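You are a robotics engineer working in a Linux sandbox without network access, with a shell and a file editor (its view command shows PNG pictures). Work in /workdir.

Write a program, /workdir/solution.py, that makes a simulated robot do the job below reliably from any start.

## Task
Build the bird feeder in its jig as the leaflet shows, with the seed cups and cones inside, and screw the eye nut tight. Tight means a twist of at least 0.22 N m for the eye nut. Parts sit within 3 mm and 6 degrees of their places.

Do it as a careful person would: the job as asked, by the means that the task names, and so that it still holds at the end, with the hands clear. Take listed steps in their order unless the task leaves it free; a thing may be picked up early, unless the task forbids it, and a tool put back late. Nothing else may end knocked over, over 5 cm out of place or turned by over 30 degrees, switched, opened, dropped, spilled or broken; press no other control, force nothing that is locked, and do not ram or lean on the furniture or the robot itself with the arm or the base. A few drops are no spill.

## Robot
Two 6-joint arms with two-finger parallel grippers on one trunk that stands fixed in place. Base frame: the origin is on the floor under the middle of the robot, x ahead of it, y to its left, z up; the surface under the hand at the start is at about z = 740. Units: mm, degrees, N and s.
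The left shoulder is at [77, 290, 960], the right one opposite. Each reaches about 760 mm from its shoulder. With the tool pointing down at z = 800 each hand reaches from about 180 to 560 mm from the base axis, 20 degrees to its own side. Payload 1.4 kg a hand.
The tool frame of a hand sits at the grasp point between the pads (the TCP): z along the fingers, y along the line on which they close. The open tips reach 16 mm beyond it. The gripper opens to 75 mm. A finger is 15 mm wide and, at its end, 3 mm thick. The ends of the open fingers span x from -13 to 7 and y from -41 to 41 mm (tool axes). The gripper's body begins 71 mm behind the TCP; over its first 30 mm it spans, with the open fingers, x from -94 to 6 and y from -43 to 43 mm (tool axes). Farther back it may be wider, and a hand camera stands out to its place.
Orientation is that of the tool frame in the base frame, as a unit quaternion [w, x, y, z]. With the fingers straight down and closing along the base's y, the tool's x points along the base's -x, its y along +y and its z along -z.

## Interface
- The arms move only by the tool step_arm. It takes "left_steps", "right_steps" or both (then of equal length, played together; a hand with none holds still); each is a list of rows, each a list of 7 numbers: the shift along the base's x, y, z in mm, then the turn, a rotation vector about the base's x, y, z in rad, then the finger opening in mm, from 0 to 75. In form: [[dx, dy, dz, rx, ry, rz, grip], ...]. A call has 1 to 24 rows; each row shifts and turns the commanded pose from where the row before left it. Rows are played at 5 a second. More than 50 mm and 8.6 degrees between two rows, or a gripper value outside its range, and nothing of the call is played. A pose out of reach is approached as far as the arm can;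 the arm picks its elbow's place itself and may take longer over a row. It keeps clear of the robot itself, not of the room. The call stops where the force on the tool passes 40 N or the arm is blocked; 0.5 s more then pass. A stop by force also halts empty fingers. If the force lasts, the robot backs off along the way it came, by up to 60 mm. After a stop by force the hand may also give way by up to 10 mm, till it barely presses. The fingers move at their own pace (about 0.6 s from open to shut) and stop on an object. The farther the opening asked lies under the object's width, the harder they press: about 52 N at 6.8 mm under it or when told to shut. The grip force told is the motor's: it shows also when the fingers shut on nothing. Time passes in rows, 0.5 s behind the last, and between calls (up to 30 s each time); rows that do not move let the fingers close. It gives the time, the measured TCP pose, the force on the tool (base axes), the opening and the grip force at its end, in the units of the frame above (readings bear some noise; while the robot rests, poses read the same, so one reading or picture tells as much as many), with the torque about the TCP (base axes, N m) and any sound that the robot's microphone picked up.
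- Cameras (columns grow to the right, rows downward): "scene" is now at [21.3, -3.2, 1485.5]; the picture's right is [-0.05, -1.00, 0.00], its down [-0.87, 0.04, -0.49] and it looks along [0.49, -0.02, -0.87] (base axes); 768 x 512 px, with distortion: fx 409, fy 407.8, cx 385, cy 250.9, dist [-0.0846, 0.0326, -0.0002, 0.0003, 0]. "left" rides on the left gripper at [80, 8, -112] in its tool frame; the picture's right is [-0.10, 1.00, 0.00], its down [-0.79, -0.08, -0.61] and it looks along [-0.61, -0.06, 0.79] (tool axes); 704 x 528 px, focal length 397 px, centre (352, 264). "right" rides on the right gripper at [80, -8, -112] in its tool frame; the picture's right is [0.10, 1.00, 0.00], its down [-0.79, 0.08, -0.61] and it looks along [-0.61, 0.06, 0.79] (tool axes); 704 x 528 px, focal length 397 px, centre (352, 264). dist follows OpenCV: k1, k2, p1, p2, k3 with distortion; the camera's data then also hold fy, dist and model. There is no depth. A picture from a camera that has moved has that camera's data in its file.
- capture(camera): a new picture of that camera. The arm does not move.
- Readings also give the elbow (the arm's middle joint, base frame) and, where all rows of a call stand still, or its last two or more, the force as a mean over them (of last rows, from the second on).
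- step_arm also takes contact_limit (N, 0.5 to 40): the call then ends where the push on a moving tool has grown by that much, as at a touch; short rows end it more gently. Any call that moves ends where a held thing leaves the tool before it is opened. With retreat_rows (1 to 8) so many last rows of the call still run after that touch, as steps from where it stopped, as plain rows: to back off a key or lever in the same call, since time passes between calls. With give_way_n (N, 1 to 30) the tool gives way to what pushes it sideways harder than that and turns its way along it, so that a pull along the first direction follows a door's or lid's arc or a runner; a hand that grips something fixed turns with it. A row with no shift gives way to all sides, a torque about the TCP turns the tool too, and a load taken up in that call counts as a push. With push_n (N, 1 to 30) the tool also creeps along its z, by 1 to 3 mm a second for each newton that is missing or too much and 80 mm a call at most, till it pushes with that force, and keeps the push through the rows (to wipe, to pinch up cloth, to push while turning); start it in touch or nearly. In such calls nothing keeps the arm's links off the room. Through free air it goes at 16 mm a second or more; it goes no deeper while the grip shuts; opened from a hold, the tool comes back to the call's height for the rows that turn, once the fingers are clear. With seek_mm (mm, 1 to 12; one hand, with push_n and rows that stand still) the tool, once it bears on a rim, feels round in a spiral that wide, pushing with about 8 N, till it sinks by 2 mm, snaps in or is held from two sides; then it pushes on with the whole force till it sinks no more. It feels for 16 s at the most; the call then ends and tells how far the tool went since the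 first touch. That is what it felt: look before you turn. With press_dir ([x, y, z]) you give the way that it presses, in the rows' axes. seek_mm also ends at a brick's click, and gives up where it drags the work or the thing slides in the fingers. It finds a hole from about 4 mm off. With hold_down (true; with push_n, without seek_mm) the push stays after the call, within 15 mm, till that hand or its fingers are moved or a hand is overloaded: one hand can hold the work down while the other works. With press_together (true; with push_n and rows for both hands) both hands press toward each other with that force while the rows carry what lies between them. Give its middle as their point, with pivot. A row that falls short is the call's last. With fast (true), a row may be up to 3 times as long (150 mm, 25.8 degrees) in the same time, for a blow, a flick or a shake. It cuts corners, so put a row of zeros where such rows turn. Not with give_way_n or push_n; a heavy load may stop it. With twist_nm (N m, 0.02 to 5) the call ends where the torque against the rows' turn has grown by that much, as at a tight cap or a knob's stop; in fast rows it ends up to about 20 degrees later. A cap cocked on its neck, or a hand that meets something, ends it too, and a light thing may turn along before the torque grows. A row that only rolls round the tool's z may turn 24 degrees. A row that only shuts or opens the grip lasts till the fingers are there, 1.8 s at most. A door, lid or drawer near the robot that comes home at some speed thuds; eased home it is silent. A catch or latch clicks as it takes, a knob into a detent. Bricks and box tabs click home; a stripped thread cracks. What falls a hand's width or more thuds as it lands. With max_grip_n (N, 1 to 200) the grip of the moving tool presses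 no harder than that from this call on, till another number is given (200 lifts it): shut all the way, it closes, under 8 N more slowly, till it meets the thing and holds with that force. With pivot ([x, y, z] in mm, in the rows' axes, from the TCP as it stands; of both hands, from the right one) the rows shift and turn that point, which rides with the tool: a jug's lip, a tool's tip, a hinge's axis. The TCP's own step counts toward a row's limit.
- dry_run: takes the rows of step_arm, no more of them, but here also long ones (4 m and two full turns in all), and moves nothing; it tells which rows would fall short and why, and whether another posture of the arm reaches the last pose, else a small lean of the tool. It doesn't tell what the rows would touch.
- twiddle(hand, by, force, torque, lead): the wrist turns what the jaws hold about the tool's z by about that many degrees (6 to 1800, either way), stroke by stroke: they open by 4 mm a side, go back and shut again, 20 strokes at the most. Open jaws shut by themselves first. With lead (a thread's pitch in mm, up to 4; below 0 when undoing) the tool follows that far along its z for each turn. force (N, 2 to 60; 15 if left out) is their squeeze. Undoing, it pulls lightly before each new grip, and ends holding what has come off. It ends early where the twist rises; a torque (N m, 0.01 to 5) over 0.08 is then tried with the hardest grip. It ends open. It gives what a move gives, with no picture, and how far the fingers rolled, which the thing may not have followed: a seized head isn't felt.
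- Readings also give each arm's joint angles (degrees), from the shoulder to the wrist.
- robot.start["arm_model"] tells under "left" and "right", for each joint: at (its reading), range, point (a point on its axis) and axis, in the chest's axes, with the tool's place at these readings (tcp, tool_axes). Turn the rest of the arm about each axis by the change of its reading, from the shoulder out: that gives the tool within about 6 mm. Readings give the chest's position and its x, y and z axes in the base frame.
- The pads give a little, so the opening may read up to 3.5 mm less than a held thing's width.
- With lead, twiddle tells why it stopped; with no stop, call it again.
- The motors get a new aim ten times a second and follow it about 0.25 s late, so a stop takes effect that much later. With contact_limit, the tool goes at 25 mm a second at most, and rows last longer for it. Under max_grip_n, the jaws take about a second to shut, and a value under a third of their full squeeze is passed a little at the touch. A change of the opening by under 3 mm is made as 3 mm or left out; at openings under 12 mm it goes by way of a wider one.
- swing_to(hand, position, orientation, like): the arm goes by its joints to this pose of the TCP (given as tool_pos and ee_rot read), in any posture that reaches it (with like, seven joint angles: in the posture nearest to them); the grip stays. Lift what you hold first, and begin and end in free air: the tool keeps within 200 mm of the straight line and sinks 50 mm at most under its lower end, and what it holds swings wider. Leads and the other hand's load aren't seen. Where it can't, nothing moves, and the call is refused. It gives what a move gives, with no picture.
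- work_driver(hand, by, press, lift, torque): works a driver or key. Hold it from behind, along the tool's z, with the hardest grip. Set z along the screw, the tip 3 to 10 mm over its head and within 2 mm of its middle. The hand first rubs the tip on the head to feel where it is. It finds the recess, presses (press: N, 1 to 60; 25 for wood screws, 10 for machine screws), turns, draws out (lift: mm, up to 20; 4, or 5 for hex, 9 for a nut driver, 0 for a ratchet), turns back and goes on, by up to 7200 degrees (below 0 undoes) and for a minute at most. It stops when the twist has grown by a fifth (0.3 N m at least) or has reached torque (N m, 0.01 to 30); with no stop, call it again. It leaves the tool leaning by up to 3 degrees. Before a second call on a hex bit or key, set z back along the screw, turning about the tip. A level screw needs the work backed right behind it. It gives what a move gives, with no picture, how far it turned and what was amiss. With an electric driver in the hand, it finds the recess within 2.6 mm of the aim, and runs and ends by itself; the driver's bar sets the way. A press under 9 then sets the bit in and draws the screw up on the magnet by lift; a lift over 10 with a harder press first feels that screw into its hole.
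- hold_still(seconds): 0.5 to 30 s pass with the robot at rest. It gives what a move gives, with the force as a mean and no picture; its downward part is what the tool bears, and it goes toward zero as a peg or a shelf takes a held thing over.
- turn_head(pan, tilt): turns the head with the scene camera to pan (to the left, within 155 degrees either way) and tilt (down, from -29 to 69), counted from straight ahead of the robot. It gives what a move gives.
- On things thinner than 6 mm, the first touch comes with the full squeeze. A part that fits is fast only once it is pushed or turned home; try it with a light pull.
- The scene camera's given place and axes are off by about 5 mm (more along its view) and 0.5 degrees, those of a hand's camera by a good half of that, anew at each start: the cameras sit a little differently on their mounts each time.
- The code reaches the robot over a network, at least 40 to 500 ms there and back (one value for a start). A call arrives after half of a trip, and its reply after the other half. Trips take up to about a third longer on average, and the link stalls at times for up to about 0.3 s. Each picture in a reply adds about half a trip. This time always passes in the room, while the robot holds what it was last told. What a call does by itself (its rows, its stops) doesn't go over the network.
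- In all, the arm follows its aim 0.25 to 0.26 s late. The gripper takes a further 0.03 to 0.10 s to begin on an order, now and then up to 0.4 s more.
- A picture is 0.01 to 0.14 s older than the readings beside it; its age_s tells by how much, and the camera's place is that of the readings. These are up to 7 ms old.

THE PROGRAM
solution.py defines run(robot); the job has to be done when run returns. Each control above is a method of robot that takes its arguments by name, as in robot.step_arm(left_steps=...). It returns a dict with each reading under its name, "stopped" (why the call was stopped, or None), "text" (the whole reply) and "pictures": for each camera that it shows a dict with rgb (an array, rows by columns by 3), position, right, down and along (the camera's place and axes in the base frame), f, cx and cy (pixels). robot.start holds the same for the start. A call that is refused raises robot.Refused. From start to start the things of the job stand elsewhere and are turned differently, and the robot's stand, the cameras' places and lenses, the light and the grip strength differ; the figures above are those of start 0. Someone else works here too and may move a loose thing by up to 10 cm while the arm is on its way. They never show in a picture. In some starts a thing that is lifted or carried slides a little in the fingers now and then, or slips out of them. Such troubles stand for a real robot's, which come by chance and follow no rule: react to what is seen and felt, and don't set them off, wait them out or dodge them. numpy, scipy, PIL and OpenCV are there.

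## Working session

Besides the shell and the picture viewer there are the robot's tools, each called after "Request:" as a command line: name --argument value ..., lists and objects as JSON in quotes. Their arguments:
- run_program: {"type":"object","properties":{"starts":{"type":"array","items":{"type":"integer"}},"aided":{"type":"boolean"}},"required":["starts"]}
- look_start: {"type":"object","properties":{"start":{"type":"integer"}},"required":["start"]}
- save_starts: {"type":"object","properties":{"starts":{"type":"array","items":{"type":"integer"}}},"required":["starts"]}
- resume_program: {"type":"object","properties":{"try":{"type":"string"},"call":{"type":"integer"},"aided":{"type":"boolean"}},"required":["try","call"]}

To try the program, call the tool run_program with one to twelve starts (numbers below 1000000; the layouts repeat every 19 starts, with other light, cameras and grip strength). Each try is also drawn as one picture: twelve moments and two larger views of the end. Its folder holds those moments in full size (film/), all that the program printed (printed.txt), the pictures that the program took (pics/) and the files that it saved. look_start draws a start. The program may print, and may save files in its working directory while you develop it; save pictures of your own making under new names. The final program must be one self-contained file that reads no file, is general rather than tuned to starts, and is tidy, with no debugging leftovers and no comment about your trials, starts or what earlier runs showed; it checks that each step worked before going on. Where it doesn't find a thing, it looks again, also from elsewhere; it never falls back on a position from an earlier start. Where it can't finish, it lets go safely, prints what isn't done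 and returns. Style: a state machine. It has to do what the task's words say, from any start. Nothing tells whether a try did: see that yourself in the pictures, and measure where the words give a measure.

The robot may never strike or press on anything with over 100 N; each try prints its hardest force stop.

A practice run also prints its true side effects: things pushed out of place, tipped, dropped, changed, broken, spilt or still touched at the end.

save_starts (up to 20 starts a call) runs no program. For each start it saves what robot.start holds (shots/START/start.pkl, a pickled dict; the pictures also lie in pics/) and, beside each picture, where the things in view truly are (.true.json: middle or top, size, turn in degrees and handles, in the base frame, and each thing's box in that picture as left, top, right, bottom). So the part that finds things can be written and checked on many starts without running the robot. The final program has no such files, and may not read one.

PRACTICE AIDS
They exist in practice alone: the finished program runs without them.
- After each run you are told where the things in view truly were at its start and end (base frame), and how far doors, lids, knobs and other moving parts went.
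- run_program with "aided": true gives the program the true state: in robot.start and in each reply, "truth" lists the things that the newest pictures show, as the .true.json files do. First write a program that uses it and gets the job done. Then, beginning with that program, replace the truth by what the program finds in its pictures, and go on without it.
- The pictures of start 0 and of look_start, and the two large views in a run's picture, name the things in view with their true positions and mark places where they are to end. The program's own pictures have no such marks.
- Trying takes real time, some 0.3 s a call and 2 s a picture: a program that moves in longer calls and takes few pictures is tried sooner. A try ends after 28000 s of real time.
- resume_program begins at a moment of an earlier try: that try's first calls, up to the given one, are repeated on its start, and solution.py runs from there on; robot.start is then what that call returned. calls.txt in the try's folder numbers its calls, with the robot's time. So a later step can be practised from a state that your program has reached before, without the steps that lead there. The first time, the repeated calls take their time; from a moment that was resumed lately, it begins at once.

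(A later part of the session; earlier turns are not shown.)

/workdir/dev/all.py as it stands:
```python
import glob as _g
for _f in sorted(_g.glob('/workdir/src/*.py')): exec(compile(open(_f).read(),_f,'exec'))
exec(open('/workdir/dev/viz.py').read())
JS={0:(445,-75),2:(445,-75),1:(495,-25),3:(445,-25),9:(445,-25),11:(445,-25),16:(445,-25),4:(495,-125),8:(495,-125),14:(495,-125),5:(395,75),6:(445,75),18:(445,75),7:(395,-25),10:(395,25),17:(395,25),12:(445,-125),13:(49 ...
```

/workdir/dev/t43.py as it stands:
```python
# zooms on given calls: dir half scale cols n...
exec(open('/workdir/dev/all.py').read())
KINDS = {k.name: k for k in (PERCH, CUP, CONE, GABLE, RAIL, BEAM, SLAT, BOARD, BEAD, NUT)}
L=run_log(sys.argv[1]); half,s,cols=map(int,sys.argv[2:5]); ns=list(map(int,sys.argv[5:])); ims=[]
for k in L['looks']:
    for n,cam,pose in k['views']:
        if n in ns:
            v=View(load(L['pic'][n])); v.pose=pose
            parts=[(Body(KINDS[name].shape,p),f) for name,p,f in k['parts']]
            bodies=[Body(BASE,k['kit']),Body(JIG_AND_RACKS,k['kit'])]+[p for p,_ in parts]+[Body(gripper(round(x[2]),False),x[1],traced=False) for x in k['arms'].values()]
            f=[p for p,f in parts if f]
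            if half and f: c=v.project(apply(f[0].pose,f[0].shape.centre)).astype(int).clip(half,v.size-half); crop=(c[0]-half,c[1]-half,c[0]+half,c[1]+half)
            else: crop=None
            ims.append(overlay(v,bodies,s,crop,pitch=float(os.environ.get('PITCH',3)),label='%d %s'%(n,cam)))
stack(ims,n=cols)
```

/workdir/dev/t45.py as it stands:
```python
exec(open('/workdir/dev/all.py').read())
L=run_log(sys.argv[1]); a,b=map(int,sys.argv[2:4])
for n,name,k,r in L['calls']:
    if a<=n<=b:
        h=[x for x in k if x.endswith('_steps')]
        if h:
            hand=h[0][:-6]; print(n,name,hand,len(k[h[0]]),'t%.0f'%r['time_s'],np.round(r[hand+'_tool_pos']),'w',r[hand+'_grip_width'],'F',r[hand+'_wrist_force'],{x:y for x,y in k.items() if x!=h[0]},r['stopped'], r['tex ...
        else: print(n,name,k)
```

View /workdir/pics/z.png

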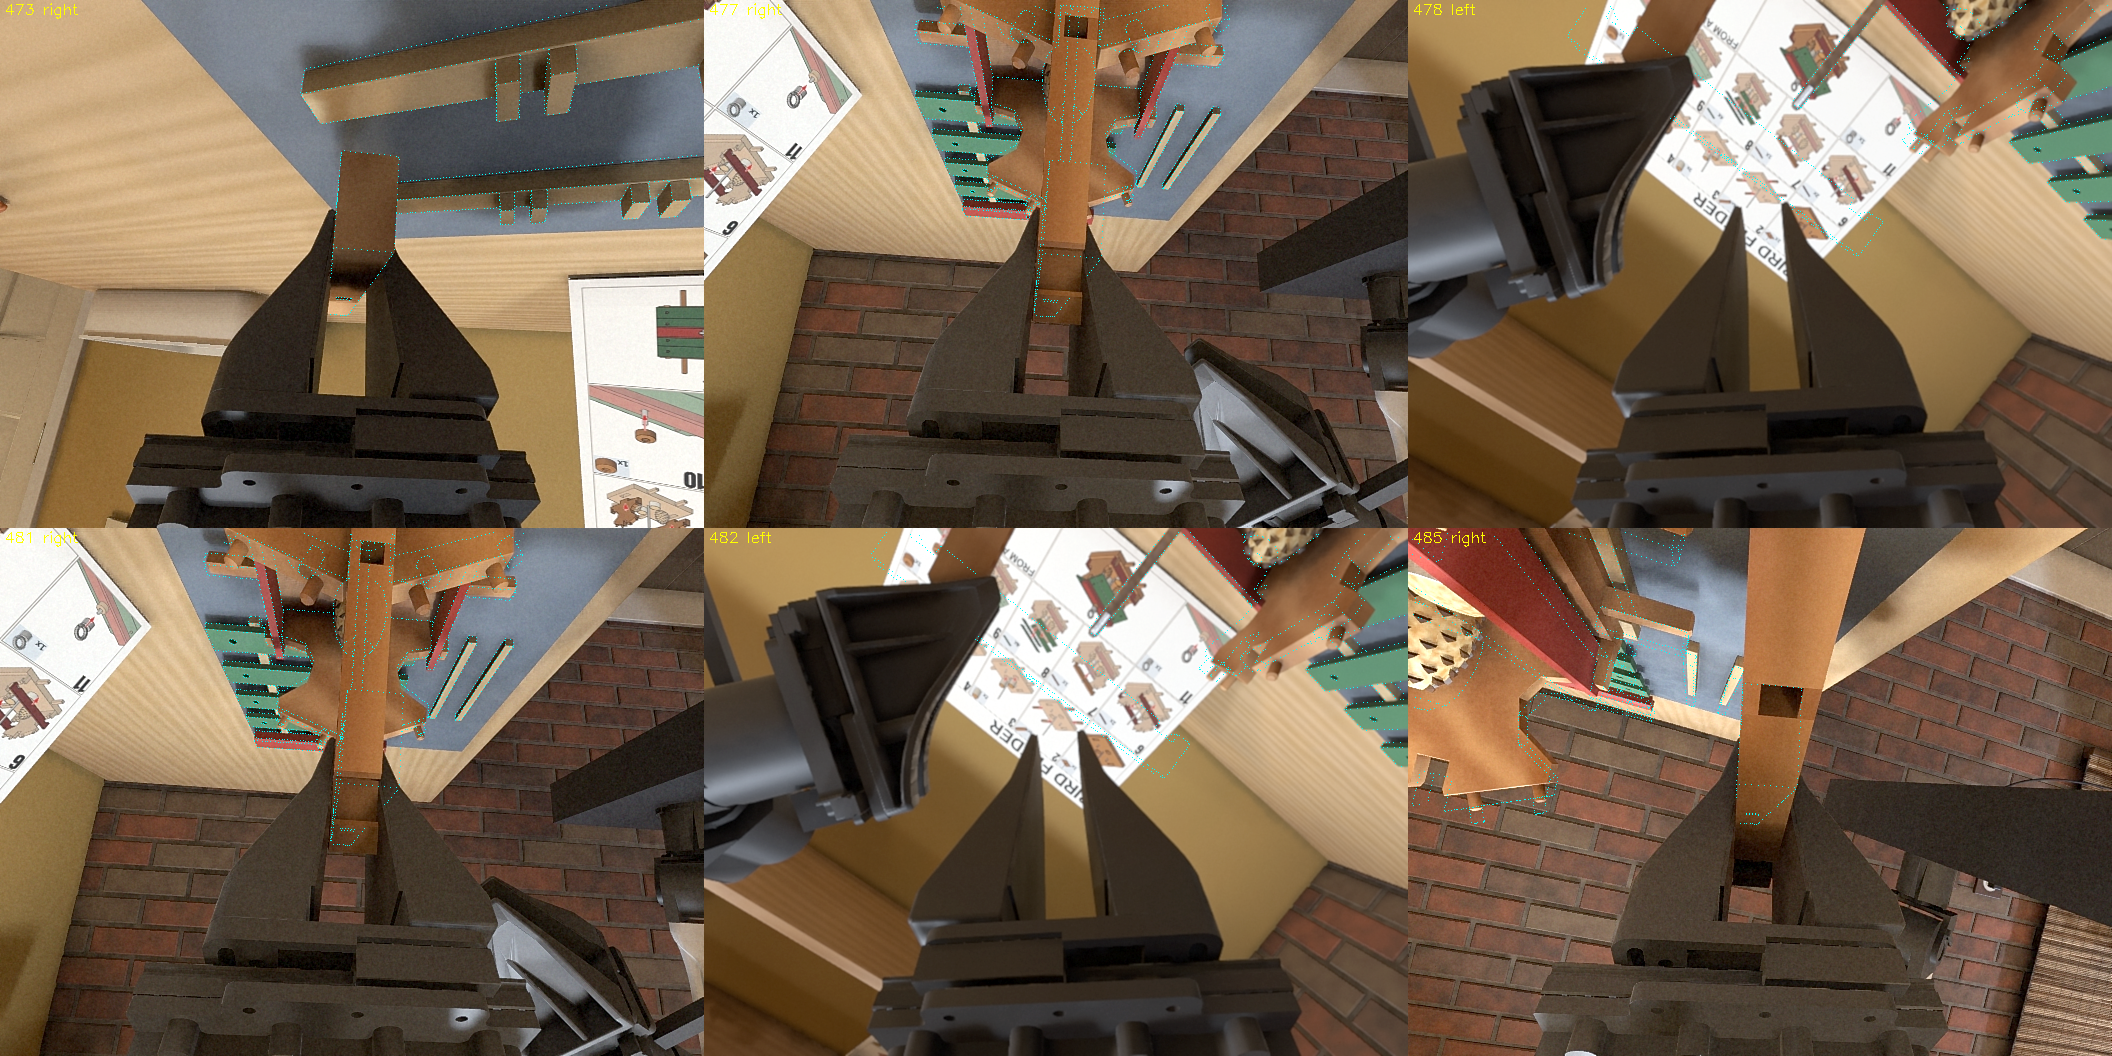

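```bash
cd /workdir && cat src/d_kit.py; python3 dev/t43.py runs/028_start165 0 1 3 566 595 596 659 660 668 2>&1 | tail -3
```

```text
# ---------------------------------------------------------------- the kit; its origin is the middle of the base's top

TABLE_HEIGHT = 740.0
MAT_TOP, TABLE_TOP, ROD_TOP, ROOF_PITCH = -30.0, -38.0, 146.7, 22.0
LEAD_IN, THREAD_PITCH, NUT_HOME, EYE = 4.3, 1.0, 136.3, 28.7
CUP_HEIGHT = 36.0
SIGNS = (-1, 1)


def roof(x):
    return 107.0 - abs(x) * np.tan(np.radians(ROOF_PITCH))


def on_roof(x):
    return shift(x, 0, roof(x)) @ turn(Y, np.sign(x) * ROOF_PITCH)


def mirrored(*outline):
    return [(sign * x, z) for sign in SIGNS for x, z in outline]


BASE = Shape(
    (box(both(70.1), both(95.1), (-20, 0)),
     *[box(both(20.2), (s * 71.8, s * 84.2), (-18, 0)) for s in SIGNS],
     *[rod(15.3, (-15, 0), shift(s * 32), 32) for s in SIGNS],
     *[box((s * 45, s * 70.1), (t * 39.8, t * 50.2), (-15.1, -4.7)) for s in SIGNS for t in SIGNS]),
    rod(2.9, (0, ROD_TOP)), *[rod(2.9, (0, 15.7), shift(0, s * 45)) for s in SIGNS])
JIG_AND_RACKS = Shape(
    box(both(78.2), both(103.1), (MAT_TOP, -20)),
    *[(box((s * 50.2, s * 78.2), (t * 75.1, t * 103.1), (-20, -12)),
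       box((s * 50.2, s * 70.1), (t * 75.1, t * 95.1), (-20, -12))) for s in SIGNS for t in SIGNS],
    box((-35.3, 115.3), (-215.8, -134.2), (MAT_TOP, -14)),
    *[box((x - 5, x + 5), (122, 400), (MAT_TOP, -22)) for x in (-15, 95)],
    *[box((x - 3.9, x + 3.9), (125, 284.6), (MAT_TOP, -22)) for x in (-145.5, -110.5)],
    *[box((x - 8, x + 8), (-375, -235), (MAT_TOP, -20)) for x in (0, 80)],
    *[box((x - 8, x + 8), (y + t * 3.5, y + t * 9.7), (-20, -11)) for x in (0, 80) for y in (-255, -305) for t in SIGNS],
    *[rod(2.5, (MAT_TOP, -16), shift(-115, y)) for y in (-160.3, -230.3)])
MAT = Shape(box((-190, 149.7), both(409.7), (TABLE_TOP, MAT_TOP)), spacing=4)
TABLE = Shape(box((-220, 500), both(900), (TABLE_TOP - 100, TABLE_TOP)))
LEAFLET = Shape(box((165, 400), (-330, 330), (TABLE_TOP, 40)), box((200, 400), (-330, 330), (40, 130)),
                box((240, 400), (-330, 330), (130, 260)))

TURNED = [turn(Z, angle) for angle in (0, 180)]
ROUND = [turn(Z, angle) for angle in range(0, 360, 15)]


def pinches(points, width, cost=0.0, axes=np.eye(4), depths=(0, 6, 10)):
    """Places where the pads can take a part, closing along y of the given axes."""
    return [(shift(*point) @ axes, width, cost + 0.02 * abs(point[0]), depths) for point in points]


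@dataclass(eq=False)
class Kind:
    """One kind of part: its shape, the turns that leave it alike, how it can be held and how it can lie.

    The blur is the factor by which a fit of its edges is less certain than their number suggests.
    """
    name: str
    shape: Shape
    twins: list
    pinches: list
    rests: list
    tones: tuple
    squeeze: float = 200
    blur: float = 20

    @property
    def long(self):
        return self.shape.radius > 50

    @property
    def round(self):
        return len(self.twins) >= len(ROUND)

    @cached_property
    def template(self):
        """A few points on the edges (place, direction, face normals, whether round), and a few inside."""
        place, tangent, _, first, second, smooth, length, _ = self.shape.outline
        chosen = RNG.choice(len(place), 130, p=length / length.sum())
        direction = np.where(smooth[:, None], unit(first + second), tangent)
        inner = RNG.uniform(self.shape.corners.min(0), self.shape.corners.max(0), (600, 3))
        inner = inner[self.shape.distance(inner) < -1.5][:24]
        return *[column[chosen].astype(np.float32) for column in (place, direction, first, second)], smooth[chosen], inner

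    @cached_property
    def grasps(self):
        """Poses of the tool in the part's frame, with the width held and how poor the hold is."""
        found = []
        for pinch, width, cost, depths in self.pinches:
            for depth, lean, flip in itertools.product(depths, range(0, 360, 10), TURNED):
                pose = pinch @ turn(Y, lean) @ flip @ shift(2.5 - 0.2 * depth, 0, -depth)
                if gripper(width + 2).distance(apply(inverse(pose), self.shape.skin)).min() > 0:
                    found.append((pose, width, cost + 0.1 * depth))
        return [np.array(column) for column in zip(*found)]


# Tones: red over green and green over blue (as logarithms, less those of the mat), and how busy the texture is,
# each as a mean and a spread.
WOOD = (((0.37, 0.44, 0.05), (0.06, 0.06, 0.1)),)
RED = (((0.97, 0.2, 0.03), (0.15, 0.1, 0.1)),)
GREEN = (((-0.37, 0.35, 0.03), (0.1, 0.08, 0.1)),)
SEEDS = (((0.28, 0.5, 0.11), (0.06, 0.08, 0.05)),)
PAPER = (((0.13, 0.19, 0.03), (0.06, 0.08, 0.04)), ((0.21, 0.41, 0.035), (0.04, 0.06, 0.02)),
         ((0.2, 0.45, 0.1), (0.07, 0.08, 0.05)))
STEEL = (((0.08, 0.1, 0.15), (0.1, 0.12, 0.08)), ((0.19, 0.24, 0.07), (0.05, 0.06, 0.06)))
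TONES = (WOOD, RED, GREEN, SEEDS, PAPER, STEEL)
BACKGROUND = (((0.26, 0.39, 0.01), (0.035, 0.04, 0.02)), ((0, 0, 0.01), (0.04, 0.05, 0.02)))

ACROSS = turn(X, 90)
PERCH = Kind("perch", Shape(Convex([(s * x, y, z) for s in SIGNS for x, half in ((31.5, 5), (33, 3.5))
                                    for y in both(half) for z in both(half)])),
             [turn(X, angle) @ end for angle in range(0, 360, 90) for end in TURNED],
             pinches([(x, 0, 0) for x in (5, 12, 18, 24)], 10, depths=(6, 10, 14))
             + pinches([(x, 0, 0) for x in (1, 8)], 10, 0.3, turn(Y, 5), (10, 15)), [np.eye(4)], WOOD, 30)
CUP = Kind("seed cup", Shape(rod(15.1, (0, CUP_HEIGHT), sides=24), spacing=1), ROUND,
           pinches([(0, 0, z) for z in (22, 28)], 30, depths=(3, 8)), [np.eye(4), turn(Y, 90)], PAPER, 25)
CONE = Kind("cone", Shape(lathe([(12.4, 0), (17.3, 7), (19.1, 17), (18.3, 29), (15.3, 41), (10.5, 50), (4, 54.3)]), spacing=1), ROUND,
            pinches([(0, 0, 20)], 37, depths=(2, 6)), [np.eye(4), turn(Y, 100)], SEEDS, 25, 400)
GABLE = Kind("gable", Shape(
    (box(both(72), both(6), (0, 24.4)), *[box((s * 58.5, s * 65.7), both(6), (11.6, 24.4)) for s in SIGNS]),
    box(both(20), both(6), (-16, 0)),
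    *[slab(mirrored(*pair), 6) for pair in (((58.5, 24.4), (39.9, 29.2)), ((39.9, 29.2), (32, 43.3)),
                                            ((32, 43.3), (35.9, 59.4)))],
    (slab(mirrored((35.9, 59.4), (56, 73.7), (56, roof(56)), (7.7, roof(7.7))), 6), box(both(7.7), both(6), (85.2, 104))),
    *[rod(2.9, (0, 9.1), on_roof(s * x)) for s in SIGNS for x in (19.4, 50)]), TURNED,
    pinches([(0, 0, 72), (0, 0, 55), (24, 0, 80), (42, 0, 78), (20, 0, 45), (45, 0, 13)], 12, depths=(0, 6))
    + pinches([(0, 0, -8)], 40, 2, turn(Z, 90), (6, 10)), [ACROSS], WOOD)
RAIL = Kind("side rail", Shape((box(both(94), both(3), both(13)),
                                *[box((s * 71.2, s * 85), both(3), (-13, -5.2)) for s in SIGNS])), TURNED,
            pinches([(x, 0, 4) for x in (0, 15, 28, 42, 56)], 6) + pinches([(x, 0, 0) for x in (0, 50)], 26, 2, ACROSS, (10, 13)),
            [ACROSS, np.eye(4), turn(X, 180)], RED)
BEAM = Kind("ridge beam", Shape((box(both(94), both(7), both(12)), box(both(3.5), both(3.5), both(12)),
                                 *[box((s * 71.3, s * 84.8), both(7), (-12, -6.4)) for s in SIGNS])), TURNED,
            pinches([(x, 0, 3) for x in (0, 16, 30, 44, 58)], 14) + pinches([(x, 0, 0) for x in (0, 25, 50)], 24, 2, ACROSS, (6, 10)),
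            [np.eye(4), ACROSS, turn(X, 180)], WOOD)
SLAT = Kind("roof slat", Shape((box(both(100), both(16), both(3.5)), *[rod(3.5, both(3.5), shift(s * 78)) for s in SIGNS])),
            [end @ face for end in TURNED for face in (np.eye(4), turn(X, 180))],
            pinches([(x, 0, 0) for x in (0, 20, 38, 55)], 32, depths=(8, 11, 13, 14.3)), [np.eye(4)], GREEN)
BOARD = Kind("ridge board", Shape((Convex([(x, y, z) for x in both(100) for y, z in mirrored((15, 0), (15, 12), (12, 15))]),
                                   Convex([(x, y, z) for x in both(100) for y, z in mirrored((15, 0), (0, 6))]),
                                   box(both(3.6), both(3.6), (0, 15)))), TURNED,
             pinches([(x, 0, 6) for x in (0, 18, 36, 54, 72)], 30, depths=(7, 10, 12))
             + pinches([(x, 0, 7.5) for x in (0, 25, 50)], 30, 1, depths=(14,)), [np.eye(4), turn(X, 180), ACROSS], RED)
BEAD = Kind("spacer", Shape((rod(11.1, both(5.1), sides=24), rod(3.4, both(5.1))), spacing=1),
            [spin @ face for spin in ROUND for face in (np.eye(4), turn(X, 180))],
            pinches([(0, 0, 0)], 22, depths=(8, 11, 13)), [np.eye(4), ACROSS], WOOD)
NUT = Kind("eye nut", Shape((rod(10.5, (0, 14.2), sides=24), rod(3.6, (0, 8))), *hoop(12.5, 3.4, EYE), spacing=1), TURNED,
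           pinches([(0, 0, 38)], 7, depths=(2,)) + pinches([(0, 0, EYE)], 32, 1, turn(Z, 90), (8, 12, 14))
           + [pinch for angle in range(0, 180, 30) for pinch in pinches([(0, 0, 7)], 21, 0, turn(Z, angle), (8, 11, 13))],
           [np.eye(4), turn(X, 104.5)], STEEL)

RACKED = ([(PERCH, shift(-127.7, 142 + 42 * k, -17), 0) for k in range(4)]
          + [(SLAT, shift(40, 142 + 60 * k, -18.5), 0) for k in range(4)]
          + [(GABLE, shift(40, y, -14), 16) for y in (-150, -200)]
          + [(RAIL, shift(40, y, -7), 9) for y in (-255, -305)])
LOOSE = (CUP, CUP, CONE, CONE, BEAM, BOARD, BEAD, NUT)
PRESSABLE = (PERCH, RAIL, BEAM, SLAT, BOARD)


@dataclass(eq=False)
class Seat:
    """A part's place in the feeder, and the way it goes in.

    The gates are the distances short of home at which something has to enter; the nose is the point that enters first,
    or the middle of two that lie the reach to either side. It may be let go at one of the stops, rolled by one of the rolls.
    """
    kind: Kind
    pose: np.ndarray
    way: np.ndarray
    gates: tuple
    nose: tuple
    reach: float = 0.0
    stops: tuple = (0,)
    rolls: tuple = (0,)
    spins: tuple = (0,)

    @property
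    def travel(self):
        return self.gates[0]


ALONG = turn(Z, 90)
LEAFLET_STEPS = (
    [Seat(PERCH, shift(s * 81, t * 45, -10), -s * X, (22,), (-s * 33, 0, 0), stops=(0, 5, 9)) for s in (1, -1) for t in SIGNS],
    [Seat(CUP, shift(s * 32, 0, -15), -Z, (15,), (0, 0, 0), stops=(0, 7)) for s in (1, -1)],
    [Seat(CONE, shift(0, s * 45), -Z, (15.7,), (0, 0, 0)) for s in SIGNS],
    [Seat(GABLE, shift(0, s * 78, 0.8), -Z, (15.2,), (0, 0, -16), 20) for s in (1, -1)],
    [Seat(RAIL, shift(s * 62.1, 0, 17.2) @ ALONG, -Z, (12.6, 7.8), (0, 0, -5.2), 78, (0, 4)) for s in (1, -1)],
    [Seat(BEAM, shift(0, 0, 92.5) @ ALONG, -Z, (66.2, 24.3, 5.6), (0, 0, -12), 78, (0, 15))],
    [Seat(SLAT, shift(z=1) @ on_roof(x) @ shift(z=3.5) @ ALONG, -on_roof(x)[:3, 2], (9.1,), (0, 0, -3.5), 78, (0, 3, 4.6, 6),
          np.sign(x) * np.array((0, 6, 11))) for x in (-50, 50, 19.4, -19.4)],
    [Seat(BOARD, shift(0, 0, 110.1) @ ALONG, -Z, (30.6,), (0, 0, 6), stops=(0, 8))],
    [Seat(BEAD, shift(0, 0, 130.7), -Z, (21.1,), (0, 0, -5.1), stops=(0, 6, 12))],
    [Seat(NUT, shift(0, 0, ROD_TOP - LEAD_IN), -Z, (LEAD_IN,), (0, 0, 0), spins=range(0, 180, 15))])
```

View /workdir/pics/z.png

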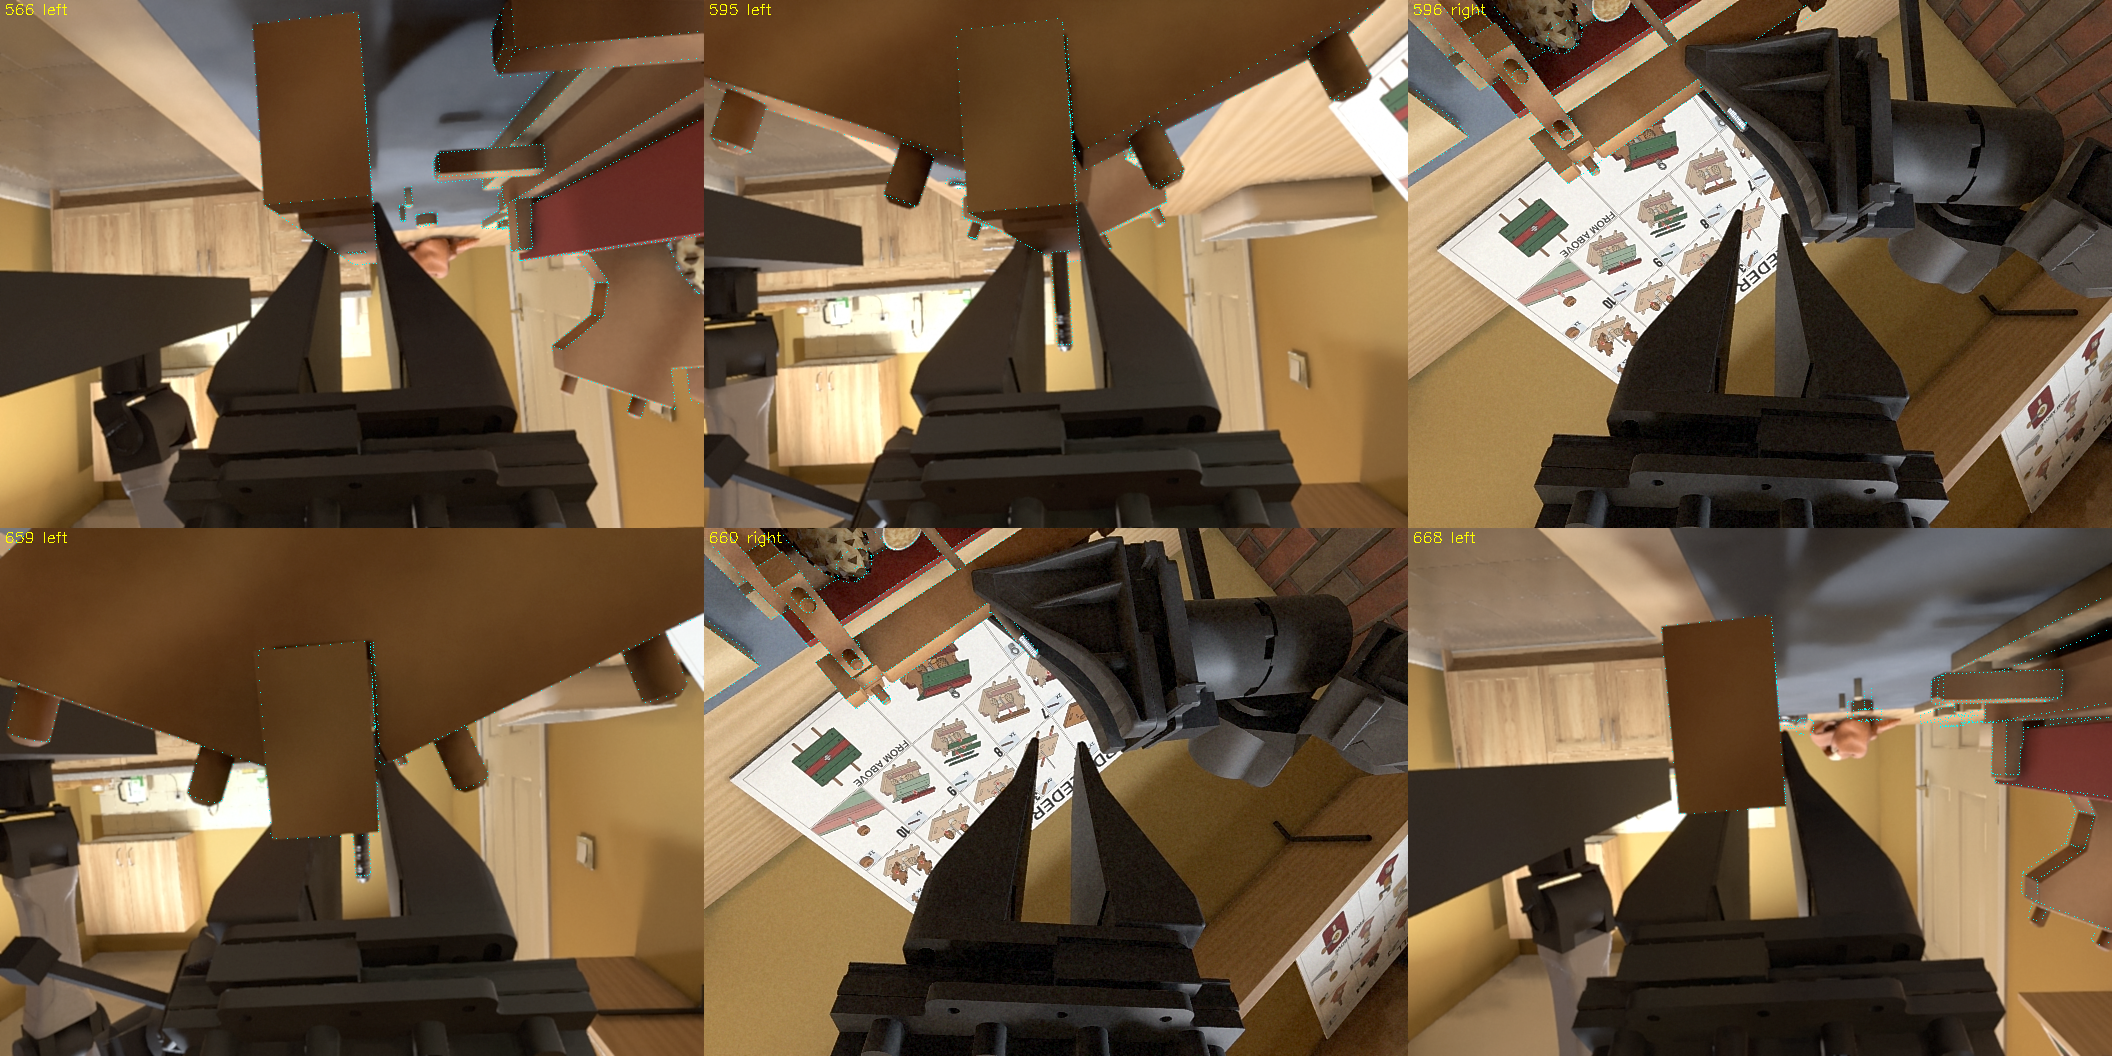

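```bash
cd /workdir && cat src/h_plan.py; cat dev/p6.py
```

```text
# ---------------------------------------------------------------- planning

FREE, WIDE, CELL, OVER_STRAYS = 14.0, 26.0, 16.0, TABLE_HEIGHT + 72
HAND_HULL = Convex(gripper(0).corners).corners


class Room:
    """All that a hand must keep clear of: small things as points, large ones as solids."""

    def __init__(self, bodies, solids=(), extra=()):
        self.solids = [(solid.shape, inverse(solid.pose)) for solid in solids]
        self.points = np.vstack([apply(body.pose, body.shape.skin) for body in bodies] + list(extra))
        index = (self.points / CELL).round().astype(int)
        _, first, self.cell_of = np.unique(index @ (1, 1 << 10, 1 << 20), return_index=True, return_inverse=True)
        self.cells = index[first] * CELL
        self.tree = cKDTree(self.points, 40, balanced_tree=False, compact_nodes=False)
        self.besides = np.zeros((0, 3))

    def and_part(self, shape, pose):
        """The same room with one more part in it, which counts for the hand alone."""
        room = copy.copy(self)
        room.besides = apply(pose, shape.skin)
        return room

    def ground(self, points):
        """The height of the mat if it lies under all the points, else that of the table."""
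        low = points * (1, 1, 0) + (TABLE_HEIGHT + 1) * Z
        on_mat = any(solid is MAT and solid.distance(apply(back, low)).max() < 0 for solid, back in self.solids)
        return TABLE_HEIGHT + on_mat * (MAT_TOP - TABLE_TOP)

    def clear_of(self, shape, pose, most=FREE):
        """How far the shape at this pose is from everything, up to the most that matters."""
        back, reach = inverse(pose), most + 0.87 * CELL
        near = np.linalg.norm(self.cells - apply(pose, shape.centre), axis=1) < shape.radius + reach
        near[near] = shape.distance(apply(back, self.cells[near])) < reach
        points = np.vstack([self.points[near[self.cell_of]], self.besides]) if near.any() else self.besides
        own = apply(pose, shape.wire)
        return min([shape.distance(apply(back, points)).min(initial=most)]
                   + [solid.distance(apply(place, own)).min() for solid, place in self.solids])

    def around(self, arm, q, opening, load=None, most=FREE):
        """The room left round an arm in this posture; load is (shape, pose in the tool)."""
        pose, centres = arm.pose_at(q), arm.balls_at(q)
        distances = np.min([self.tree.query(centres, distance_upper_bound=45 + most)[0]]
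                           + [solid.distance(apply(place, centres)) for solid, place in self.solids], axis=0)
        nearest = min((distances - BALL_RADII)[2:].min(), self.clear_of(gripper(round(opening)), pose, most))
        return nearest if load is None else min(nearest, self.clear_of(load[0], pose @ load[1], most))

    def clearance(self, arm, pose, opening, load=None):
        """The room left round an arm with its tool at this pose, which must be within its reach."""
        q = arm.joints(pose)
        return self.around(arm, q, opening, load) if slack(q) >= -1.5 else -np.inf

    def way_out(self, arm, pose, directions, opening, load, need):
        """The end of the first straight way from the pose into free room, if need be with the tool leaning more and more."""
        start = self.clearance(arm, pose, opening, load)
        level = unit(np.cross(pose[:3, 3] - arm_base(arm.hand), Z))
        for lean, direction in itertools.product((0, 0.003), directions) if start >= need else ():
            for distance in (6, 13, 21, 30, 40, 52, 66, 82, 100, 120):
                end = nudged(pose, np.r_[unit(direction), lean * level] * distance)
                clear = self.clearance(arm, end, opening, load)
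                if clear < max(need, min(start - 1, 3)):
                    break
                if clear >= FREE and distance > 20:
                    return end
        return None


def arm_skin(arm, pose, opening):
    """Points that stand a little out from the arm with its tool at this pose; those of its links come first."""
    balls = arm.balls_at(arm.joints(pose))[:, None] + SPHERE * (BALL_RADII[:, None, None] + 15)
    hand = apply(pose, gripper(round(opening)).skin)
    return [balls.reshape(-1, 3), hand, (hand[::12, None] + 15 * SPHERE[:12]).reshape(-1, 3)]


def passable(room, arm, start, end, opening, load, margin):
    """Whether the arm keeps the margin on the straight line between two postures; near a tight end, less will do."""
    count = int((abs(end - start) @ (9, 9, 7, 5, 4, 2.5)) / (margin + 10)) + 2
    ends = [room.around(arm, q, opening, load, margin + 2) - 2 for q in (start, end)]
    need = np.minimum(np.minimum(ends[0] + 3 * np.arange(count), ends[1] + 3 * np.arange(count)[::-1]), margin)
    postures, order = np.linspace(start, end, count), np.argsort((np.arange(count) * 0.618 + 0.5) % 1)
    return all(room.around(arm, postures[k], opening, load, margin) >= need[k] for k in order)


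def route(room, arm, goal, opening, load=None):
    """Postures that lead the arm from where it is to the goal posture without touching anything, or None."""
    def raised(q, height):
        pose = arm.pose_at(q)
        home = unit((arm_base(arm.hand) - pose[:3, 3]) * (1, 1, 0))
        return [arm.joints(moved(pose, height * (Z + share * home))) for share in (0, 0.8)] + [q - (0, height / 8, 0, 0, 0, 0)]

    nodes, verdicts = [arm.q, goal], {}
    for margin, heights, strays in ((WIDE, (), 0), (WIDE, (40, 90, 160), 6), (10, (), 0), (10, (25, 220), 30), (6, (60,), 40)):
        fresh = [q for end in nodes[:2] for height in heights for q in raised(end, height)]
        fresh += [arm.q + RNG.random(6) * (goal - arm.q) + RNG.normal((0, -18, -10, 0, 0, 0), (10, 12, 15, 15, 12, 25))
                  for _ in range(strays)]
        nodes += [q for q in fresh if slack(q) > 0 and room.around(arm, q, opening, load, WIDE) >= max(margin, FREE)]
        verdicts = {pair: good for pair, good in verdicts.items() if good}
        table = np.array(nodes)
        lengths = np.linalg.norm((table[:, None] - table) * (1, 1, 1, 0.6, 0.6, 0.5), axis=2) + 6
        for _ in range(30 if margin == WIDE else 120):
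            before, path = dijkstra(lengths, indices=1, return_predecessors=True)[1], [0]
            if before[0] < 0:
                break
            while path[-1] != 1:
                path.append(before[path[-1]])
            for a, b in itertools.pairwise(path):
                if (a, b) not in verdicts:
                    verdicts[a, b] = passable(room, arm, nodes[a], nodes[b], opening, load, margin)
                if not verdicts[a, b]:
                    lengths[a, b] = lengths[b, a] = np.inf
                    break
            else:
                return [nodes[k] for k in path[1:]]
    return None


def viewpoints(arm, target, distances=(230, 280), rises=(15, 30, 45, 60, 80)):
    """Tool poses within reach from which the hand's camera sees the target above the fingers."""
    aim = frame(arm.mount[:3, 3], rotation(np.radians(-19) * Y))
    poses = np.array([shift(*target) @ turn(Z, azimuth) for azimuth in range(0, 360, 20)])[:, None] @ np.array(
        [turn(Y, 90 + rise) @ turn(Z, roll) @ shift(z=-distance) @ inverse(aim)
         for rise in rises for roll in range(-135, 181, 45) for distance in distances])
    return poses[slack(arm.joints(poses)) > 4]


def stretch(room):
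    """The cost of a posture that has so many degrees left to the nearest joint limit."""
    return np.where(room >= -1, 2 * np.exp(-room.clip(-2) / 8) + 3 * np.exp(-room.clip(-2) / 2), np.inf)


def cramp(room):
    """The cost of a hold that leaves the hand so many mm of room."""
    return 6 * np.exp(-np.maximum(room, -1) / 2.5)


# ---------------------------------------------------------------- ways to hold a part

@dataclass(eq=False)
class Hold:
    """A way to hold a part at one place, with the ends of the straight ways to it for the empty and the loaded hand."""
    arm: Arm
    grasp: np.ndarray
    width: float
    part: np.ndarray
    opening: float
    empty_out: np.ndarray = None
    loaded_out: np.ndarray = None
    corner: np.ndarray = None
    stop: float = 0.0
    cost: float = 0.0

    @property
    def pose(self):
        return self.part @ self.grasp

    def outside(self, pose, loaded):
        """The end of the way out when the tool truly holds at this pose."""
        return nudged(pose, twist_between(self.pose, self.loaded_out if loaded else self.empty_out))

    def passes(self):
        """Poses on the ways to this hold for the empty and the loaded hand; the last one is at the corner."""
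        return [nudged(a, twist_between(a, b) * share) for a, b in ((self.pose, self.empty_out), (self.corner, self.loaded_out))
                for share in (2 / 3, 1 / 3, 0)]

    def nearness(self, shape, body):
        """How near the hand, or the part of this shape in it, comes to the body on the ways to this hold."""
        points, hand = apply(body.pose, body.shape.skin), (gripper(round(self.opening)), np.eye(4))
        load = (shape, inverse(self.grasp))
        return min(solid.distance(apply(inverse(nudged(a, twist_between(a, b) * share) @ place), points)).min()
                   for a, b, solids in ((self.pose, self.empty_out, [hand]), (self.pose, self.corner, [hand, load]),
                                        (self.corner, self.loaded_out, [hand, load]))
                   for share in np.linspace(0, 1, 5) for solid, place in solids)


class Spot:
    """A place where a part is taken or put, in one of some poses. It leaves against the way, and is free after the travel.

    The holds are worked out only as they are asked for. A grasp that is the only one may graze what is near.
    """

    def __init__(self, room, kind, grasps, poses, way=-Z, travel=0.0, gaps=(9, 6, 4), stops=(0,), costs=0.0):
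        self.room, self.kind, self.grasps, self.way, self.travel, self.gaps = room, kind, grasps, np.array(way), travel, gaps
        self.poses = np.array([moved(pose, -self.way * stop) @ twin for stop in stops for pose in poses for twin in kind.twins])
        self.stops = np.repeat(stops, len(poses) * len(kind.twins))
        self.costs = (np.repeat(np.tile(np.ones(len(poses)) * costs, len(stops)), len(kind.twins))
                      + (self.stops > 0) + 0.2 * self.stops + 10 * (self.stops / max(travel, 9)).clip(0, 1) ** 4)
        self.need = 0.5 if len(grasps[0]) > 1 else -0.7
        self.bounds, self.holds = {}, {}

    def bound(self, arm):
        """For each grasp and pose that is still in doubt, the least that its hold can cost."""
        if arm not in self.bounds:
            tools = self.poses[None] @ self.grasps[0][:, None]
            lean = np.degrees(np.arccos(-tools[..., 2, 2].clip(-1, 1)))
            ground = self.room.ground(apply(self.poses[0], self.kind.shape.corners))
            above = (tools[..., 2, :3] @ HAND_HULL.T).min(-1) + tools[..., 2, 3] - ground
            inside = arm.joints(tools)
            tools[..., :3, 3] += np.outer(np.minimum(self.stops - self.travel, 0) - 6, self.way)
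            outside = arm.joints(tools)
            cost = (stretch(np.minimum(slack(inside), slack(outside))) + 3 * np.exp((35 - outside[..., 2].clip(0)) / 15)
                    + (lean / 45) ** 2 + cramp(above) / 2 + self.costs + arm.handicap)
            self.bounds[arm] = np.where((above > self.need) & (lean < 110), cost, np.inf)
        return self.bounds[arm]

    def lowest(self, arm):
        """For each grasp, the least that it can cost here."""
        costs = self.bound(arm).min(1)
        for (owner, index), hold in self.holds.items():
            if owner is arm:
                costs[index] = min(costs[index], hold.cost)
        return costs

    def least(self, arm, index):
        """The least cost for this grasp, and its hold if that is settled."""
        bound, hold = self.bound(arm)[index].min(), self.holds.get((arm, index))
        return (hold.cost, hold) if hold and hold.cost <= bound + 0.5 + 0.2 * hold.cost else (bound, None)

    def check(self, arm, index):
        """Works out the cheapest hold of this grasp that is still in doubt."""
        bounds = self.bound(arm)[index]
        choice = bounds.argmin()
        hold = self.try_hold(arm, self.grasps[0][index], self.grasps[1][index], choice)
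        if hold:
            hold.cost += bounds[choice]
            self.holds[arm, index] = min(hold, self.holds.get((arm, index), hold), key=lambda each: each.cost)
        bounds[choice] = np.inf

    def ranked(self, arm, limit=20.0):
        """The arm's holds here with their whole costs, the cheapest first."""
        own = self.grasps[2]
        queue = sorted((cost, index) for index, cost in enumerate(own + self.lowest(arm)) if cost < limit)
        while queue:
            _, index = heapq.heappop(queue)
            cost, hold = self.least(arm, index)
            if hold:
                yield own[index] + cost, hold
            elif cost < limit:
                self.check(arm, index)
                heapq.heappush(queue, (own[index] + cost, index))

    def cheapest(self, arm):
        return list(itertools.islice(self.ranked(arm), 40))

    def try_hold(self, arm, grasp, width, choice):
        part, room = self.poses[choice], self.room
        pose, travel = part @ grasp, max(self.travel - self.stops[choice], 0) + 4
        if room.clearance(arm, pose, width + 2 * self.gaps[-1]) < self.need:
            return None
        least = min(room.clearance(arm, moved(pose, -self.way * step), width)
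                    for step in np.linspace(0, travel, int(travel / 12) + 2))
        if least < self.need:
            return None
        back, home = -pose[:3, 2], unit((arm_base(arm.hand) - pose[:3, 3]) * (1, 1, 0))
        corner = moved(pose, -self.way * travel)
        loaded = room.way_out(arm, corner, (Z - self.way, Z, Z + home, Z + back, back, *(Z + 2 * s * X for s in SIGNS)),
                              width, (self.kind.shape, inverse(grasp)), self.need - 0.3)
        if loaded is None:
            return None
        beside = room.and_part(self.kind.shape, part)
        for rank, spare in enumerate(self.gaps):
            opening = min(width + 2 * spare, 75)
            empty = beside.way_out(arm, pose, (back, back + Z, Z, -self.way), opening, None, self.need)
            if empty is not None:
                tight = min(least, room.clearance(arm, pose, opening))
                cost = 0.7 * rank + cramp(tight)
                return Hold(arm, grasp, width, part, opening, empty, loaded, corner, self.stops[choice], cost)
        return None


class InHand(Spot):
    """The spot of a part that is held already: it has that one hold."""

    def __init__(self, part, arms):
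        grasp, width = inverse(part.in_hand), part.width + 1
        super().__init__(None, part.kind, [grasp[None], np.array([width]), np.zeros(1)], [part.pose])
        self.bounds = {arm: np.full((1, 1), np.inf) for arm in arms}
        self.holds = {(part.holder, 0): Hold(part.holder, grasp, width, part.pose, width)}


@dataclass
class Leg:
    """A part's next stretch of way: its cost with all that follows, the hold at its start and the hold at its end.

    The last hold is the one with which the part will reach its goal; a taker is the other hand's hold in a hand-over.
    """
    cost: float
    first: Hold
    second: Hold
    last: Hold
    taker: Hold = None


def best_transfer(arms, source, target, limit=30.0):
    """The cheapest leg that takes a part from one spot to another in one hand, or None."""
    own = source.grasps[2]
    queue = sorted((cost, k, index) for k, arm in enumerate(arms)
                   for index, cost in enumerate(own + source.lowest(arm) + target.lowest(arm)) if cost < limit)
    best, patience = None, 0.2
    while queue and queue[0][0] + patience < limit:
        _, k, index = heapq.heappop(queue)
        (first, taken), (second, put) = source.least(arms[k], index), target.least(arms[k], index)
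        cost = own[index] + first + second
        if cost < limit and taken and put:
            best, limit = Leg(cost, taken, put, put), cost
        elif cost < limit:
            if not queue or cost <= queue[0][0] + 0.2:
                (source if put else target).check(arms[k], index)
                patience += 0.03 * bool(best)
            heapq.heappush(queue, (cost, k, index))
    return best


def best_relay(arms, source, room, places, target=None):
    """The cheapest leg to one of the places (cost, pose) on the mat, from where the part can go on to the target."""
    kind, options = source.kind, []
    for spot, arm in itertools.product(filter(None, (source, target)), arms):
        spot.cheapest(arm)
    for cost, pose in places:
        inward = Spot(room, kind, source.grasps, [pose], stops=(0, 3, 7, 14, 24, 36) if isinstance(source, InHand) else (0,), costs=cost)
        outward = Spot(room, kind, target.grasps if target else kind.grasps, [pose])
        legs = [(source, inward), (outward, target or outward)]
        options.append((sum(min((a.grasps[2] + a.lowest(arm) + b.lowest(arm)).min() for arm in arms) for a, b in legs), legs))
    for bound, legs in sorted(options, key=lambda option: option[0])[:14]:
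        first = bound < 50 and best_transfer(arms, *legs[0])
        onward = first and target and best_transfer(arms, *legs[1])
        if onward:
            return Leg(first.cost + onward.cost, first.first, first.second, onward.last)
        if first and not target:
            return first
    return None


MEETINGS = np.array([frame(place, axes) for place in itertools.product((270, 330, 390), (-150, -50, 50, 150), (900, 970, 1040))
                     for axes in Rotation.random(500, random_state=2).as_matrix()])


def hands_apart(a, b):
    """Whether two open hands keep clear of each other in these holds on one part, and as either backs out."""
    between, skin = inverse(a.grasp) @ b.grasp, gripper(round(b.opening)).skin
    return all(gripper(round(a.opening)).distance(apply(shift(z=first) @ between @ shift(z=-second), skin[::stride])).min()
               > 7 + (first + second) / 5
               for first, second, stride in ((0, 0, 9), (0, 0, 1), (25, 0, 2), (55, 0, 2), (0, 25, 2), (0, 55, 2)))


def meet(room, kind, giver, taker):
    """Finds a place in the air where both arms can hold the part so, and completes the holds; returns its cost."""
    pair = (giver, taker)
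    costs = sum(stretch(slack(hold.arm.joints(MEETINGS @ hold.grasp)) - 8) for hold in pair) + (MEETINGS[:, 2, 3] - 900) / 300
    for k in np.argsort(costs)[:30] if costs.min() < np.inf else ():
        for hold in pair:
            hold.part = MEETINGS[k]
            hold.loaded_out, hold.empty_out = hold.pose, hold.pose @ shift(z=-60)
        links = [Room([], (), arm_skin(hold.arm, hold.pose, hold.opening)[:1]) for hold in pair[::-1]]
        if all(min(room.clearance(hold.arm, pose, hold.opening, (kind.shape, inverse(hold.grasp))),
                   other.clearance(hold.arm, pose, hold.opening)) >= FREE
               for hold, other in zip(pair, links) for pose in (hold.pose, hold.empty_out)):
            return costs[k]
    return np.inf


def best_handover(arms, source, room, target):
    """The cheapest leg on which one hand passes the part in the air to the other, which can bring it to the target."""
    kind, best = source.kind, None
    for giving, taking in (arms, arms[::-1]):
        firsts = source.cheapest(giving)
        lasts = target.cheapest(taking) if firsts else []
        pairs = sorted(((a + b, first, last, twin) for a, first in firsts for b, last in lasts for twin in kind.twins[::len(kind.twins) // 8 or 1]),
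                       key=lambda pair: pair[0])
        tries = 0
        for cost, first, last, twin in pairs:
            if best and cost > best.cost - 1 or tries > 12:
                break
            giver = Hold(giving, first.grasp, first.width, None, first.width + 14)
            taker = Hold(taking, twin @ last.grasp, last.width, None, last.width + 18)
            if hands_apart(giver, taker):
                cost, tries = cost + meet(room, kind, giver, taker), tries + 1
                if cost < (best.cost if best else np.inf):
                    best = Leg(cost, first, giver, last, taker)
    return best
# offline from a snapshot
__name__='x'; exec(open('/workdir/dev/p2.py').read())
def from_snap(d,n):
    L=pickle.load(open(d+'/log.pkl','rb')); r=Fake(1); b=Builder(r); restore(b.world,L['snaps'][n])
    for a in b.drive.arms: r.T[a.hand]=tool_pose(a.hand,a.aim); r.w[a.hand]=a.width; a.q=a.aim
    b.part=next((p for p in b.world.parts if p.holder),None); b.seat=(b.open_seats()+[None])[0]
    if b.part: r.min_width[b.part.holder.hand]=b.part.holder.width
    return b
def why(spot,arm,index,n=6):
    b=spot.bound(arm)[index]; grasp,width=spot.grasps[0][index],spot.grasps[1][index]; room=spot.room
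    for c in np.argsort(b)[:n]:
        if b[c]==np.inf: break
        part=spot.poses[c]; pose=part@grasp; q=arm.joints(pose); travel=max(spot.travel-spot.stops[c],0)+4
        centres=arm.balls_at(q); d=np.min([room.tree.query(centres)[0]]+[s.distance(apply(p,centres)) for s,p in room.solids],axis=0)-BALL_RADII
        print('  bound %.1f stop %s z'%(b[c],spot.stops[c]),pose[:3,2],'q',q.round(),'clear %.1f'%room.clearance(arm,pose,width+2*spot.gaps[-1]),'balls %.1f'%d[2:].min(),d[2:].argmin()+2,'travel',[round(float(room.clearance(arm,moved(pose,-spot.way*s),width)),1) for s in np.linspace(0,travel,3)],bool(spot.try_hold(arm,grasp,width,c)))
```

```bash
cd /workdir && python3 dev/t45.py runs/028_start165 470 479 | cut -c1-260; python3 dev/t45.py runs/028_start165 664 668 | cut -c1-260
```

```text
470 step_arm right 14 t976 [ 515. -336.  766.] w 32.2 F [0.3, -0.4, -1.2] {} None 
471 step_arm right 1 t977 [ 518. -337.  768.] w 13.3 F [-1.8, 0.0, -0.1] {'max_grip_n': 200} None 
472 step_arm right 7 t979 [ 520. -337.  800.] w 13.3 F [0.1, -0.6, -1.5] {} None 
473 capture {'camera': 'right'}
474 step_arm right 24 t985 [490. -39. 971.] w 13.0 F [-4.5, -4.0, -1.3] {} None 
475 step_arm right 2 t986 [493. -36. 961.] w 12.8 F [-2.3, -4.9, 0.3] {} None 
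476 step_arm left 8 t988 [414.  45. 995.] w 14.0 F [-0.9, 1.2, 0.0] {} None 
477 capture {'camera': 'right'}
478 capture {'camera': 'left'}
479 step_arm left 1 t990 [414.  45. 996.] w 14.0 F [-2.1, 2.2, -0.2] {} None 
664 step_arm left 13 t1416 [496.  31. 881.] w 13.5 F [-1.8, 0.2, 1.2] {} None 
665 step_arm left 14 t1419 [496.  38. 967.] w 13.5 F [-1.8, 0.1, -1.3] {} None 
666 step_arm right 1 t1420 [426. -25. 989.] w 14.2 F [0.3, -0.8, -0.4] {} None 
667 step_arm left 14 t1425 [320.   3. 798.] w 13.5 F [-0.1, 1.6, 0.5] {} None 
668 capture {'camera': 'left'}
```

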